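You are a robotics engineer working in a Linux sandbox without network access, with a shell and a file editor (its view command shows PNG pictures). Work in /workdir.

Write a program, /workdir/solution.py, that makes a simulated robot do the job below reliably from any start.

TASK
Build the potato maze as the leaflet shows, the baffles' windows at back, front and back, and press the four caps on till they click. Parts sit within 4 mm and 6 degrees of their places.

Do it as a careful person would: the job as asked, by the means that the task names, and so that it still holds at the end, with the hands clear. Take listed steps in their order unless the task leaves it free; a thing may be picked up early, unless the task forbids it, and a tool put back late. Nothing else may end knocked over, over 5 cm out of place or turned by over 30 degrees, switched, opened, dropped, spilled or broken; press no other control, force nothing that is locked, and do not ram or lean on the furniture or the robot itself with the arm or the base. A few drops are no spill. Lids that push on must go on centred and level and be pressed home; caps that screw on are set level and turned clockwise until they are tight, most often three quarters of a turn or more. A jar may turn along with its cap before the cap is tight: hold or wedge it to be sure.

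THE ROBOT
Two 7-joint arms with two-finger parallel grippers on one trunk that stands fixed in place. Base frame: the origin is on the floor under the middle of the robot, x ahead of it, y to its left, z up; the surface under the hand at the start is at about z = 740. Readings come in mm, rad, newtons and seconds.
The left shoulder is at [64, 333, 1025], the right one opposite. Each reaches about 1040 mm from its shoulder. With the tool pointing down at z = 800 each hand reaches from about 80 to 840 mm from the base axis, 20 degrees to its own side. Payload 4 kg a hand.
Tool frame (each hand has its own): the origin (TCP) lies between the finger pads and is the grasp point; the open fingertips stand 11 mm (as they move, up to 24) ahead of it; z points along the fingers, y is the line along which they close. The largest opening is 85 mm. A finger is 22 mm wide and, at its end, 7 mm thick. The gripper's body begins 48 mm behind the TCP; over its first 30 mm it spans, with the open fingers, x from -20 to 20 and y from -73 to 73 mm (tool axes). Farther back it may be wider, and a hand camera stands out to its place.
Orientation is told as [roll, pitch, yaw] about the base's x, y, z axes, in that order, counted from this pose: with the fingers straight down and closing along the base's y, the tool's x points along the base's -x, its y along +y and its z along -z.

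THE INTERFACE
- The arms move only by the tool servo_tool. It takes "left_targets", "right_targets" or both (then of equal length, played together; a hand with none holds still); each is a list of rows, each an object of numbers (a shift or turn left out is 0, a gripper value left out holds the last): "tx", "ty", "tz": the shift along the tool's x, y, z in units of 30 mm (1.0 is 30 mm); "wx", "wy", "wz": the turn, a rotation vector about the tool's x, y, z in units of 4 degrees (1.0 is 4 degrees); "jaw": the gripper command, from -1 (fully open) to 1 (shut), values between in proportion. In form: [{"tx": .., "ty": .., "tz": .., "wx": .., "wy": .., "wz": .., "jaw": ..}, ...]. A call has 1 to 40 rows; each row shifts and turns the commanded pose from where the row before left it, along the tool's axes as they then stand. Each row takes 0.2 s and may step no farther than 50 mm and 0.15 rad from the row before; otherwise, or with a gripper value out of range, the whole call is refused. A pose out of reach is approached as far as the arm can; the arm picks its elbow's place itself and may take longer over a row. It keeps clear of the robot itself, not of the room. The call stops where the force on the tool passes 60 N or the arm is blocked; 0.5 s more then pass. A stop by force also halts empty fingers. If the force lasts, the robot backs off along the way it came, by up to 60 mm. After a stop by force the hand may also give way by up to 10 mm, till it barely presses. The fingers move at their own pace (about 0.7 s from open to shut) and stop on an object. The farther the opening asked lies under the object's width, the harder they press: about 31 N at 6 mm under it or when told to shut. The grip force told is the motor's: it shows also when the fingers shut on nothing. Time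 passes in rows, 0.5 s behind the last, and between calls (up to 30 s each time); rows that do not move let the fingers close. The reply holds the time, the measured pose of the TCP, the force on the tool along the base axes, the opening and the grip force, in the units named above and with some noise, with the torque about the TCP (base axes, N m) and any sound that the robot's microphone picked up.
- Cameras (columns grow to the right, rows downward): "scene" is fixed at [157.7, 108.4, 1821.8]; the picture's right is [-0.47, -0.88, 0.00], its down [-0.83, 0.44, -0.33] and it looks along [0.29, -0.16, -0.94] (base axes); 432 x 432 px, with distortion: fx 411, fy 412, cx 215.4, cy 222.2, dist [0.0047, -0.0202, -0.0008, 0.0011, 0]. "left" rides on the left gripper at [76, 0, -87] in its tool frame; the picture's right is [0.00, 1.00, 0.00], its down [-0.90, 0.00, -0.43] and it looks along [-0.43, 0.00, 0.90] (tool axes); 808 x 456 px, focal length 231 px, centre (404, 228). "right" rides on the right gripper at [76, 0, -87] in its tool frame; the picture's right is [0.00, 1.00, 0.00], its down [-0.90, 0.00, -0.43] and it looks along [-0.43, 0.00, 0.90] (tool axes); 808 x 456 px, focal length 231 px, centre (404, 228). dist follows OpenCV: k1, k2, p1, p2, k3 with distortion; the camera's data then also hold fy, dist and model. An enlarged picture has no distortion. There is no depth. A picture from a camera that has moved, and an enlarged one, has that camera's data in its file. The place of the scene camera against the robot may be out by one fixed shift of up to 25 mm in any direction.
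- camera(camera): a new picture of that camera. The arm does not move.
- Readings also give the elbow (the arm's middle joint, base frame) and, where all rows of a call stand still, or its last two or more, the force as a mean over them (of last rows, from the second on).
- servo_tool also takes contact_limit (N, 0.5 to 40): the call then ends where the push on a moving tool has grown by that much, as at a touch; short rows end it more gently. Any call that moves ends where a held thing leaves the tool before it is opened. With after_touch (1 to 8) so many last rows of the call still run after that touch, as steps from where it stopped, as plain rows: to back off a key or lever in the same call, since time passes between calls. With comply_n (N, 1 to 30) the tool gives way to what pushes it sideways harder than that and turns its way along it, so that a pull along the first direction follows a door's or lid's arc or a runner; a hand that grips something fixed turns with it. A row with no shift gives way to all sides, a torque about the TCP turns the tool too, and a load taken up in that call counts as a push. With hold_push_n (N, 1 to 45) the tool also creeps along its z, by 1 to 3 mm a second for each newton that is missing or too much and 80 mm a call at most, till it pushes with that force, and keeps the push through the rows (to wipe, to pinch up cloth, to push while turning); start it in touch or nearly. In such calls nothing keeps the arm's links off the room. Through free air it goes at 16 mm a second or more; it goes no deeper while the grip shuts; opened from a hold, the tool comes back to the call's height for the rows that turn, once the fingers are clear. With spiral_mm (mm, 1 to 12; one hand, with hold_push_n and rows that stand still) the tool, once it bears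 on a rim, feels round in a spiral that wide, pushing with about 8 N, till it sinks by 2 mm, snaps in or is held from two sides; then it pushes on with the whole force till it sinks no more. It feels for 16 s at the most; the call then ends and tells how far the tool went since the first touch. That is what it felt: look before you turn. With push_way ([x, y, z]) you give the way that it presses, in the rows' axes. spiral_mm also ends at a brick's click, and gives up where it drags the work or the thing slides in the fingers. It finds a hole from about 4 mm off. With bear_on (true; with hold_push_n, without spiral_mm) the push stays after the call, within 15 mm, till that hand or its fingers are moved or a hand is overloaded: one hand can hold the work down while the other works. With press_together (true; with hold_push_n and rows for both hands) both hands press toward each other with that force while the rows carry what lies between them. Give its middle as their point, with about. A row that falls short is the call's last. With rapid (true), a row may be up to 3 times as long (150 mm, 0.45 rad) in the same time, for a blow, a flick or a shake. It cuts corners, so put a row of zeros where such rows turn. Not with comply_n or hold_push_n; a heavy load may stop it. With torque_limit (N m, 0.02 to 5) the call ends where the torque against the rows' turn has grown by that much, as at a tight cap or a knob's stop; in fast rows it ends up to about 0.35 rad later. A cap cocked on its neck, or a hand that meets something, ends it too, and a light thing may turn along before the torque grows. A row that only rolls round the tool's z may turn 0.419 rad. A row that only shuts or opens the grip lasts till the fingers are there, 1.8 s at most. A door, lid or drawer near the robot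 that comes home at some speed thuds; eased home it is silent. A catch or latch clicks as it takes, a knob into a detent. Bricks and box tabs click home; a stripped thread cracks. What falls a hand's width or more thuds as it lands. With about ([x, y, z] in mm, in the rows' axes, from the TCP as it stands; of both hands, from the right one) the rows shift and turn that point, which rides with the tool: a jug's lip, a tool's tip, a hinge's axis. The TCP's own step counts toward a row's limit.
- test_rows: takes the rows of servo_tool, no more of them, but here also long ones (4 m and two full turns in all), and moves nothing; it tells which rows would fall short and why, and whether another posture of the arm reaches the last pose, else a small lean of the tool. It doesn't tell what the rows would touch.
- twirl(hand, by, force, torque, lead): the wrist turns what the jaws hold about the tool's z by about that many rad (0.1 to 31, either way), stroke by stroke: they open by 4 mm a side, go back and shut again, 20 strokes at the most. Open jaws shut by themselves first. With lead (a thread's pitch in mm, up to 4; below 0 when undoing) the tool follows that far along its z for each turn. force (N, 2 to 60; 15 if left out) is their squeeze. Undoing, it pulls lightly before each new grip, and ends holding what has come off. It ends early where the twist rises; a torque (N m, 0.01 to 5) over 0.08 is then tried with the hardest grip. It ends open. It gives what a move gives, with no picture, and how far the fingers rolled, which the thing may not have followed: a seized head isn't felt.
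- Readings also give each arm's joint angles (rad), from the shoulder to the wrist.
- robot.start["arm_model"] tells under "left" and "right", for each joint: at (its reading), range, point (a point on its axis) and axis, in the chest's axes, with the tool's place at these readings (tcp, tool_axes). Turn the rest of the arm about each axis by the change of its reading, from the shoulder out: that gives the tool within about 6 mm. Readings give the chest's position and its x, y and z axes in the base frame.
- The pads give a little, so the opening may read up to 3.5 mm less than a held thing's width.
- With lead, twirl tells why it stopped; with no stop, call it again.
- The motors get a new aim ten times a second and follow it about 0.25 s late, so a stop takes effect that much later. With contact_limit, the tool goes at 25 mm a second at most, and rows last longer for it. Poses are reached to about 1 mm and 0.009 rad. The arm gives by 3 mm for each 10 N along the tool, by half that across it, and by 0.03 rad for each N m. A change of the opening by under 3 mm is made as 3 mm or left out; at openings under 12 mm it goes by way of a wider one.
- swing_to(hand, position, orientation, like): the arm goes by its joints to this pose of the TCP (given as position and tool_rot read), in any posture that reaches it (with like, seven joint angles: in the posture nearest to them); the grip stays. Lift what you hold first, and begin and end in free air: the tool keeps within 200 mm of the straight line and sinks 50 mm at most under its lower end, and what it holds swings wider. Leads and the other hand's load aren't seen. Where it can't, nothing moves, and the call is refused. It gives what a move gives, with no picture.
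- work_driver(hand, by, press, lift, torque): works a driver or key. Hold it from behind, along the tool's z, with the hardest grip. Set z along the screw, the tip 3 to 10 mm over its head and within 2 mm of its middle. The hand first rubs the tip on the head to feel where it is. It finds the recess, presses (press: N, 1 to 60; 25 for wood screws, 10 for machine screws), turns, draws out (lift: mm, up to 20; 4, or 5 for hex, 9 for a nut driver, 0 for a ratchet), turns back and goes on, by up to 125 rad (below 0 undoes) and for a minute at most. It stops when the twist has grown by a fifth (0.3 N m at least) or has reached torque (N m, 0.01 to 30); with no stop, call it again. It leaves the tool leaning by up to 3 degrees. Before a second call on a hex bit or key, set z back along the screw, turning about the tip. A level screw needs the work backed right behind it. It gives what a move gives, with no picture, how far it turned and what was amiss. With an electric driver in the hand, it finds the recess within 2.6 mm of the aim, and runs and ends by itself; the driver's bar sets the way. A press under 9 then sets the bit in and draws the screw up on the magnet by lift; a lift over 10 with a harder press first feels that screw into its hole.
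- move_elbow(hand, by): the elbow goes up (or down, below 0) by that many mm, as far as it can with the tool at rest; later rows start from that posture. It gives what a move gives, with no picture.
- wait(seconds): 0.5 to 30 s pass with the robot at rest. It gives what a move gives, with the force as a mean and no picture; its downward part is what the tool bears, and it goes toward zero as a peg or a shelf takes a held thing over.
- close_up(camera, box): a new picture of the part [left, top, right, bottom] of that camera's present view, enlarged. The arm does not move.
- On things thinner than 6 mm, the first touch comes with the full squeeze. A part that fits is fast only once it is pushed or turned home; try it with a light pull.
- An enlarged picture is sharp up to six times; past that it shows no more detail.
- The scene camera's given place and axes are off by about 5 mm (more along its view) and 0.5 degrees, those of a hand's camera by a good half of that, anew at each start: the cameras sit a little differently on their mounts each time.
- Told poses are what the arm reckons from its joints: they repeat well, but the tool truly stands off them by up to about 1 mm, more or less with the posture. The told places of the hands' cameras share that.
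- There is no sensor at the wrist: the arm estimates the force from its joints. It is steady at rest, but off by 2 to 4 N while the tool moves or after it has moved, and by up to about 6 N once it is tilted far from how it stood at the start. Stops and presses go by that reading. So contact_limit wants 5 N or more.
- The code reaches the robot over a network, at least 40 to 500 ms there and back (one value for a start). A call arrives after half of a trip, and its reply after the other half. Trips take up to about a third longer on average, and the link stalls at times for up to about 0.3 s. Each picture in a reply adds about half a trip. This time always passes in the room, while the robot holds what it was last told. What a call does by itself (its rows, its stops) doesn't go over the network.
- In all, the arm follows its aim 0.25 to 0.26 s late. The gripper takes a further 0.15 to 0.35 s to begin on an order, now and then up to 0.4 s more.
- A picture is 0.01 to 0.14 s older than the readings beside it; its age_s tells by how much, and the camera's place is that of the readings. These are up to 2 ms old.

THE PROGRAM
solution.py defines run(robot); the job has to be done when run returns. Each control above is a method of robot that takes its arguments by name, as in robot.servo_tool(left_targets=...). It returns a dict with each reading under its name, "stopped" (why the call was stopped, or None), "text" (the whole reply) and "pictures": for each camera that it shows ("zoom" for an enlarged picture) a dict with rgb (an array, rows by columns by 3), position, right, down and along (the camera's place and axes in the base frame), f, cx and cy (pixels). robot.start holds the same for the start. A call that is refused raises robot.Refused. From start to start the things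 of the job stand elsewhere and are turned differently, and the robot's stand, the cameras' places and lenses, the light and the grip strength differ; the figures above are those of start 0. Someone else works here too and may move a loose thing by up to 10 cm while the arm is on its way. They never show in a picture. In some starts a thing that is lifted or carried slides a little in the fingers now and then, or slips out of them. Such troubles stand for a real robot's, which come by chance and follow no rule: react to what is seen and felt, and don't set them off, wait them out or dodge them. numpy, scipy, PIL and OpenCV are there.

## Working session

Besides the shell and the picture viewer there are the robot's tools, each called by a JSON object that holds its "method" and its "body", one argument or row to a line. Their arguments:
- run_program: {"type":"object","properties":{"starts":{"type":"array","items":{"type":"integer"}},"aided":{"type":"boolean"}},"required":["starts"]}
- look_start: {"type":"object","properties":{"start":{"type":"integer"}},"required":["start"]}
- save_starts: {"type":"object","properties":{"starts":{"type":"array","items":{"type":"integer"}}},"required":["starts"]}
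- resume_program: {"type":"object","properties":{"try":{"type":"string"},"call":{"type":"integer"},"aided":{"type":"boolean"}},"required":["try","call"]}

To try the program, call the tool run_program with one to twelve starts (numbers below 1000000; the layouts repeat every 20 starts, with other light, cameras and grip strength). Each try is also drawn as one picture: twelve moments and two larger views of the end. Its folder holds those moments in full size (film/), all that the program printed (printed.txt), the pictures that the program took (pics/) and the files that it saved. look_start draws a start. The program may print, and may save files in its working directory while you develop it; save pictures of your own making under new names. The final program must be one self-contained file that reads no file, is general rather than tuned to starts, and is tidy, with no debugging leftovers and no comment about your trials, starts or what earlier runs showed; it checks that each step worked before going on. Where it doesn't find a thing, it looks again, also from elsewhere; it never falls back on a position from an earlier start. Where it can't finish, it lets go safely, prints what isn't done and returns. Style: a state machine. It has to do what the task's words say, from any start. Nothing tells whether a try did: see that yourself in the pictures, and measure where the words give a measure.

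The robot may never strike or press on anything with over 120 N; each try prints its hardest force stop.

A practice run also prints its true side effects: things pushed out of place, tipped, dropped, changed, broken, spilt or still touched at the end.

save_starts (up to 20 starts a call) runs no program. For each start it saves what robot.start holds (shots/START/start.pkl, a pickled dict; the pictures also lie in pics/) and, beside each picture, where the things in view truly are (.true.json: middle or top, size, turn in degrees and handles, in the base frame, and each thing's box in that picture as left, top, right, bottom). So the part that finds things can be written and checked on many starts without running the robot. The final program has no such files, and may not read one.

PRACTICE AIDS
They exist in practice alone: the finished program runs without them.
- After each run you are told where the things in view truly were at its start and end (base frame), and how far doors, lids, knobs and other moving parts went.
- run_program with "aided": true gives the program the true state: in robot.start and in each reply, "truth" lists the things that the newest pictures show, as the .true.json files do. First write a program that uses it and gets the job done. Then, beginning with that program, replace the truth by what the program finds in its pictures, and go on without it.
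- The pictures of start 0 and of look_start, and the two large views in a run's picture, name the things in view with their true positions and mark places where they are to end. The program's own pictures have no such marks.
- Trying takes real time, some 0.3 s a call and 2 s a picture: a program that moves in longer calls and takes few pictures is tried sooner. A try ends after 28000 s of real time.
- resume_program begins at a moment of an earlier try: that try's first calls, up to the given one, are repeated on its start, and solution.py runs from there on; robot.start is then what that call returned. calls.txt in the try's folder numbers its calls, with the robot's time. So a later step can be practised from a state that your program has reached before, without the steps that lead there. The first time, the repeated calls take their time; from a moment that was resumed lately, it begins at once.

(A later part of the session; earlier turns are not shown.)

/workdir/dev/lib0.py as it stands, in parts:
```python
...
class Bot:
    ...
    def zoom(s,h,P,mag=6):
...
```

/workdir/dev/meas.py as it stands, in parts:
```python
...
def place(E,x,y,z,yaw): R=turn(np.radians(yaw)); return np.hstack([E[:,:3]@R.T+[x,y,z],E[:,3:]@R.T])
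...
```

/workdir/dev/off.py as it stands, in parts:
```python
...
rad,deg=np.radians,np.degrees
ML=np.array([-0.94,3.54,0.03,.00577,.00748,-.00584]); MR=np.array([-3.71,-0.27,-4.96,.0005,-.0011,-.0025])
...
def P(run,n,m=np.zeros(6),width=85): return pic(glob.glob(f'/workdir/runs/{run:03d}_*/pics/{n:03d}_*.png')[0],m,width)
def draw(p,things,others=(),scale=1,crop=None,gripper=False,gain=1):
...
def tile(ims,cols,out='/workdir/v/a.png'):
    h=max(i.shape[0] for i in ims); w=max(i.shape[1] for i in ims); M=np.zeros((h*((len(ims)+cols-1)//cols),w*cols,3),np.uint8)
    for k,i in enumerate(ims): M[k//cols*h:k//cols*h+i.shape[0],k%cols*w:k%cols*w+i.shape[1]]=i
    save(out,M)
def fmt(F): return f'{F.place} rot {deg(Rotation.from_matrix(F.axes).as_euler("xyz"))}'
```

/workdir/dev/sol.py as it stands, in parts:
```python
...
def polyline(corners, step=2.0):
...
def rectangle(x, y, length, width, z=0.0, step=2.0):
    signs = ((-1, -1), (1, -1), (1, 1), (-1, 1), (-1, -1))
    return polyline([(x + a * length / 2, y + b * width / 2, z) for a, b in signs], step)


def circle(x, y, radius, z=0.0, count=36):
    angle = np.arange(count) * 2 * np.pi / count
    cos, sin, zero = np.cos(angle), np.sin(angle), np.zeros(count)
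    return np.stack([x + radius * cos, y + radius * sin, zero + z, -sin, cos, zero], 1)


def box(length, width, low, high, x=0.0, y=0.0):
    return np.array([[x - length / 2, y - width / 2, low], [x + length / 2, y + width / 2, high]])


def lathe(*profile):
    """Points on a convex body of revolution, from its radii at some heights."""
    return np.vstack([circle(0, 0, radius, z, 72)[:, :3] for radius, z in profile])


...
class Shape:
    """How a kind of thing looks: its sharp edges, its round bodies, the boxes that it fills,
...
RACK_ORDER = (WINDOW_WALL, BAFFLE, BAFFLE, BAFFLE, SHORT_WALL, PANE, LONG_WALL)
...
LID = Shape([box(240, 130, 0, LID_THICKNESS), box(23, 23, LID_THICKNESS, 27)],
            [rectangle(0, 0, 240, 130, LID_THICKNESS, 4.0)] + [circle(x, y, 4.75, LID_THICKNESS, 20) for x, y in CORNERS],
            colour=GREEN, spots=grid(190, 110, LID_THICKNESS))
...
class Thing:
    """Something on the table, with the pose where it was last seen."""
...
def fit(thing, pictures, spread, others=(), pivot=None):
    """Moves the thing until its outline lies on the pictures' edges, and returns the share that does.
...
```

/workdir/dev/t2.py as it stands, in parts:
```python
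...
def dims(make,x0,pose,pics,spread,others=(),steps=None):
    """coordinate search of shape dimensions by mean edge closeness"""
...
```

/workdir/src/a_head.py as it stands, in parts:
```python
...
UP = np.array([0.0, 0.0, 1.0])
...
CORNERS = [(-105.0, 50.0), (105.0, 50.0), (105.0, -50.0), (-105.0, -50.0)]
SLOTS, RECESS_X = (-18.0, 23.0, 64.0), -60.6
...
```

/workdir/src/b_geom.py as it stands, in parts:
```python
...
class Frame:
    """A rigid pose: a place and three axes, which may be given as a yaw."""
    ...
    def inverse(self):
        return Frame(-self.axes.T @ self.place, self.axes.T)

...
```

View /workdir/v/a.png

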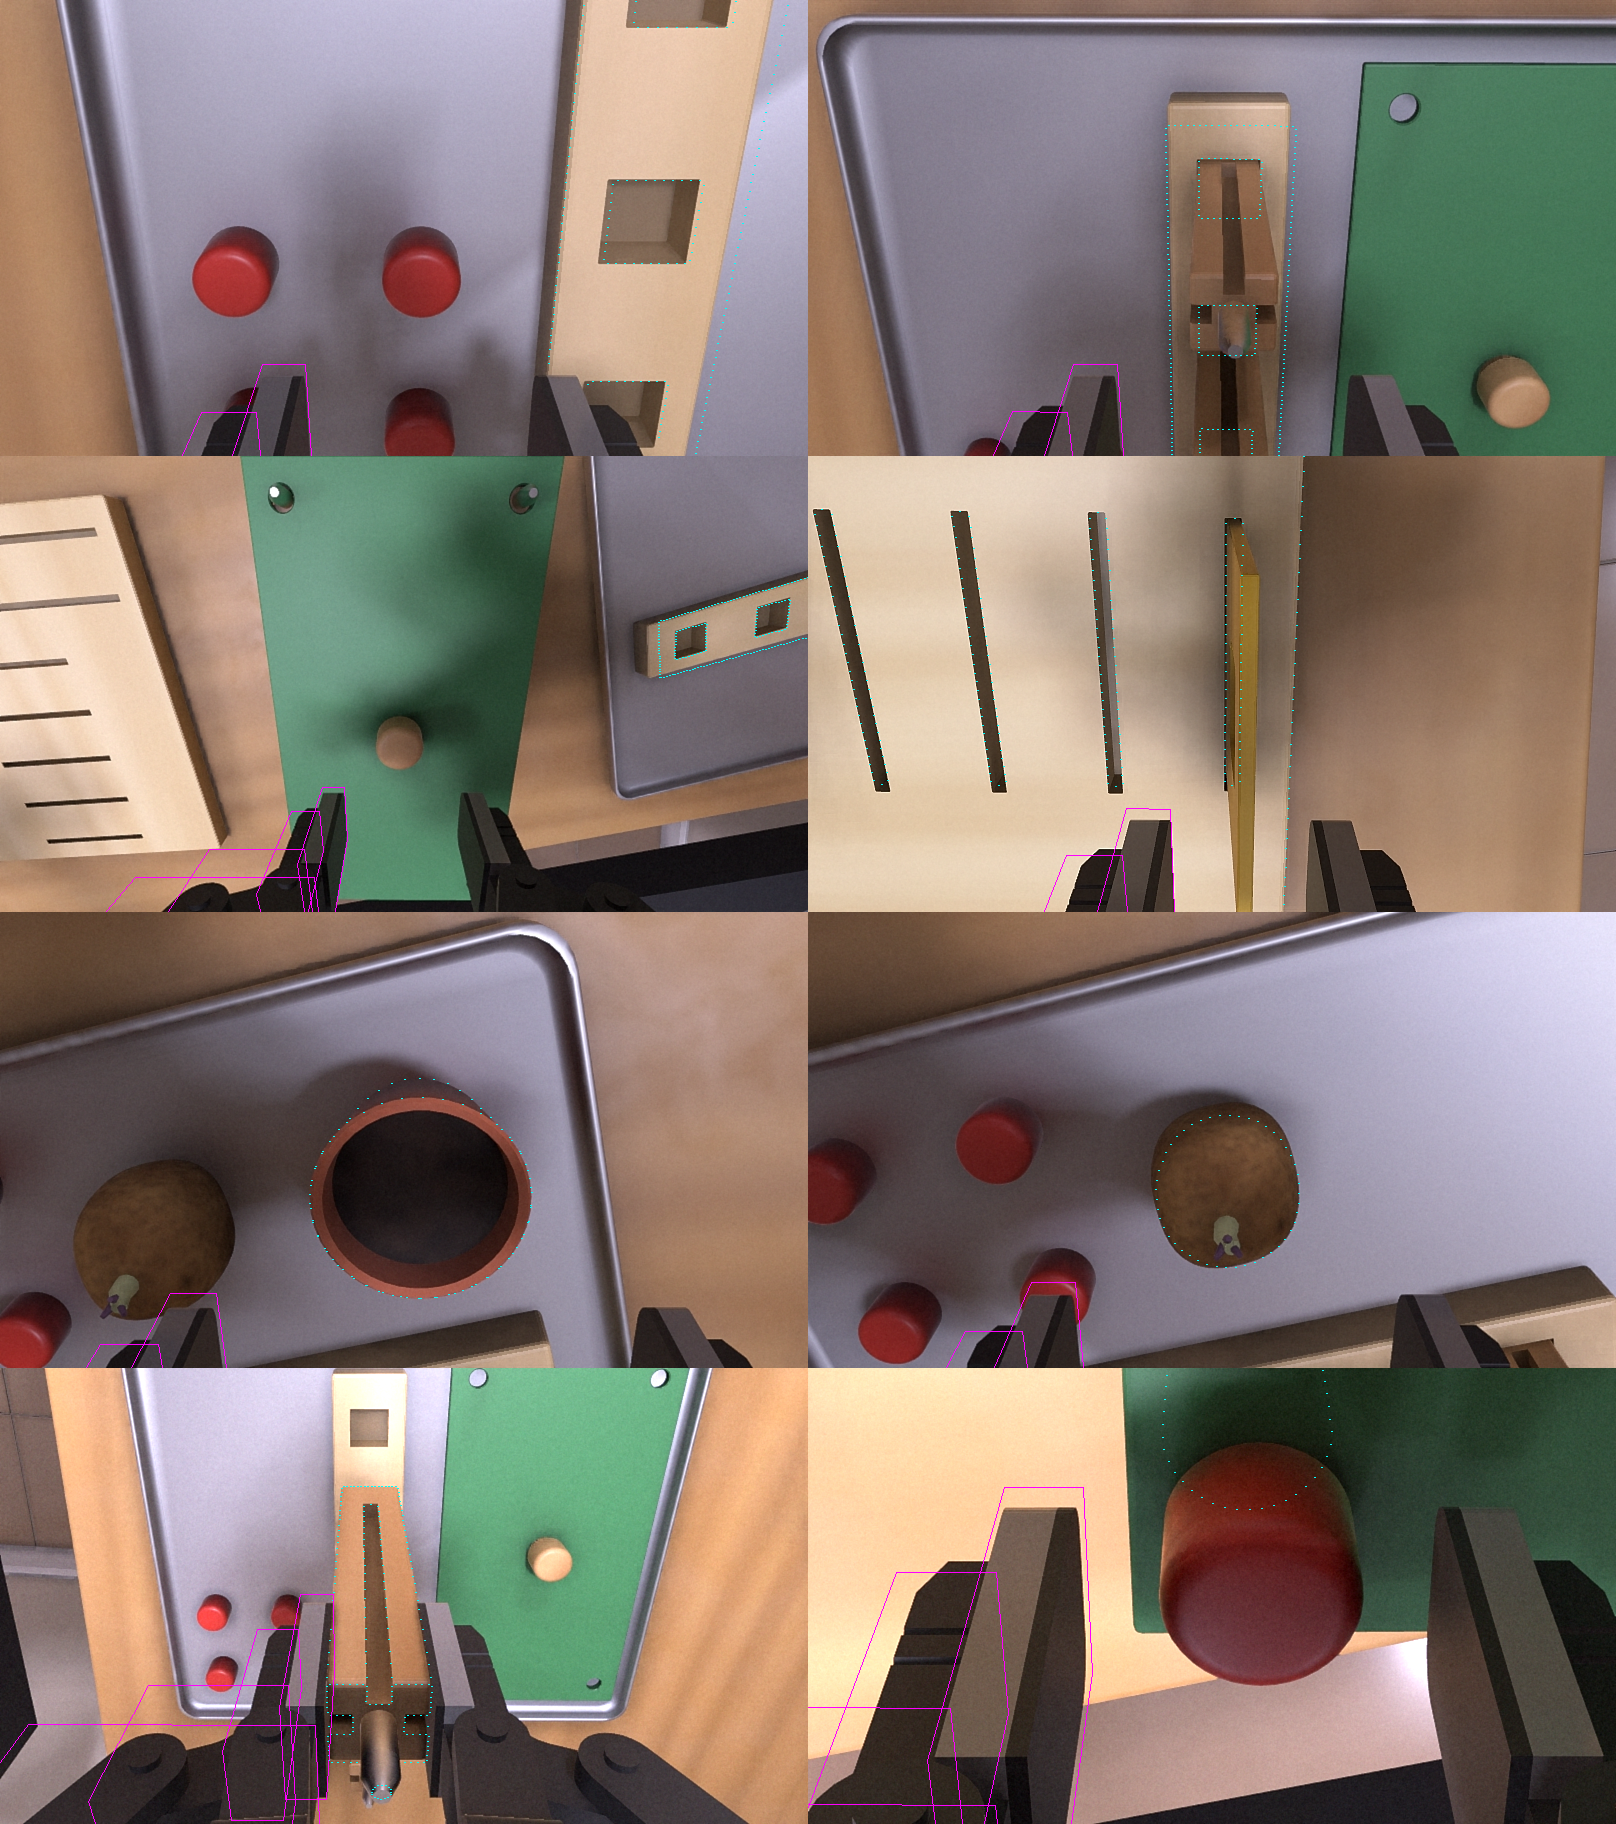

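```bash
cd /workdir && cat > dev/t3.py <<'E'
from t2 import *
ims=[]
p=[P(12,263,MR,23),P(12,271,MR,40),P(11,105,MR,40),P(12,269,MR,40)]
t=dims(lambda x:Shape([box(x[0],x[1],-20,0)],[rectangle(0,0,x[0],x[1])]+[rectangle((k-1.5)*54,0,x[2],x[2]) for k in range(4)]),[221,40,21],Frame([442.5,-231.9,766],rad(-86)),[p[0],p[1],p[3]],[1,1,1,0,0,.01])
ims+=[draw(p[1],[t])]
p=[P(11,179,ML,24),P(11,247,ML,14),P(11,223,ML,4),P(11,214,ML,24)]
t=dims(lambda x:Shape([box(224,278,-20,0)],[rectangle(0,0,224,278,step=6)]+[rectangle(0,(k-3)*40,2*s.high[0]+x[0],x[1],step=3) for k,s in enumerate(RACK_ORDER)]+[polyline([(a*(s.high[0]+x[0]/2),(k-3)*40-1.5,0),(a*(s.high[0]+x[0]/2),(k-3)*40+1.5,0)],.2) for k,s in enumerate(RACK_ORDER) for a in(-1,1)]),[1.6,4.8],Frame([495,344.5,762],rad(-99.2)),p,[1,1,1,0,0,.005])
p=[P(10,4,MR,70),P(10,10,MR,52)]
t=dims(lambda x:Shape([box(54,54,0,37)],[circle(0,0,27,37),circle(0,0,x[0],37)],[lathe((x[1],0),(27,37))]),[23.5,21],Frame([356.8,-152.2,745]),p[:1],[3,3,.5,0,0,0])
t=dims(lambda x:Shape([box(54,54,0,37)],[circle(0,0,27,37),circle(0,0,x[0],37)],[lathe((x[1],0),(27,37))]),[23.5,21],Frame(p[1].tool.place-43*UP),p[1:],[3,3,2,0.01,0.01,0]); print(fmt(p[1].tool.inverse()@t.pose))
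ims+=[draw(p[1],[t])]
q=[P(10,4,MR,70),P(10,23,MR,55),P(10,10,MR,52)]
Z=[0,4,10,19,28,35,41]
t=dims(lambda x:Shape([box(37,37,0,42)],[],[lathe(*zip(x[:7],Z[:6]+[x[7]]))]),[12,16,18,18.5,18,15,7,41],Frame([362.5,-224.8,745]),q,[1,1,.3,0,0,0]); ims+=[draw(q[1],[t])]
q=P(10,30,MR,36.5); t.pose=Frame(q.tool.place-39*UP); print(fit(t,[q],[3,3,3,0.02,0.02,0]),fmt(q.tool.inverse()@t.pose)); ims+=[draw(q,[t],gain=1.5)]
q=P(12,292,MR,34); print(q.tool.place)
mk=lambda x:Shape([box(20,20,0,17)],[],[lathe((x[0],0),(x[1],17-x[2]),(x[1]-.3*x[2],17-.3*x[2]),(x[1]-x[2],17))])
t=dims(mk,[10,10,2],Frame([q.tool.place[0],q.tool.place[1],860]),[q],[3,3,.5,0,0,0]); ims+=[draw(q,[t],gain=1.5)]
q=P(12,271,MR,40); t=dims(mk,[10,10,2],Frame([392.8,-279.7,745]),[q],[3,3,.5,0,0,0]); ims+=[draw(q,[t],gain=1.)]
p=[P(7,int(f[-12:-9]),ML) for f in sorted(glob.glob('runs/007_start7/pics/*zoom.png'))[:5]]
t=dims(lambda x:Shape([box(244,134,-20,0)],[rectangle(0,0,x[0],x[1],step=4),circle(RECESS_X,0,23.3)]+[rectangle(a,b,20,20) for a,b in CORNERS]+[rectangle(a,0,4.4,90.6,step=3.0) for a in SLOTS]),[243,133],Frame([455.04,59.48,764],rad(-13.515)),p,[1,1,.1,0,0,.005]); ims+=[draw(p[0],[t])]
q=P(12,263,MR,23); t=Thing('',LID,Frame(q.tool.place-31*UP,rad(-13.4))); print(fit(t,[q],[3,3,2,0.02,0.02,.03]),fmt(q.tool.inverse()@t.pose)); ims+=[draw(q,[t])]
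tile(ims,2)
E
python3 dev/t3.py
```

```text
[220.93  39.75  20.75] [ 444.43 -231.57  765.38] rot [  0.     0.   -85.93] 0.76
[1.97 4.92] [495.19 345.03 762.44] rot [  0.     0.   -99.18] 0.89
[23.82 20.82] [ 357.14 -152.41  744.63] rot [0. 0. 0.] 0.95
[23.75 20.62] [ 357.34 -152.27  874.96] rot [ 0.   -0.14  0.  ] 0.97
[-1.31 -0.25 44.59] rot [-179.91    0.19  170.3 ]
[14.87 10.4  18.03 19.82 18.32 16.63  1.4  41.  ] [ 362.99 -225.49  745.03] rot [0. 0. 0.] 0.71
0.7348359412307158 [-1.07 -1.2  37.43] rot [179.9   -0.2  170.18]
[364.44 133.2  895.97]
[ 9.33 10.    2.  ] [363.92 133.19 859.91] rot [0. 0. 0.] 0.96
[10.07  9.68  3.1 ] [ 392.54 -280.93  744.98] rot [0. 0. 0.] 0.97
[241.57 131.95] [455.    59.47 763.98] rot [  0.     0.   -13.51] 0.95
0.9715452820506363 [-0.61 -0.29 32.56] rot [179.88   0.14   0.06]
```

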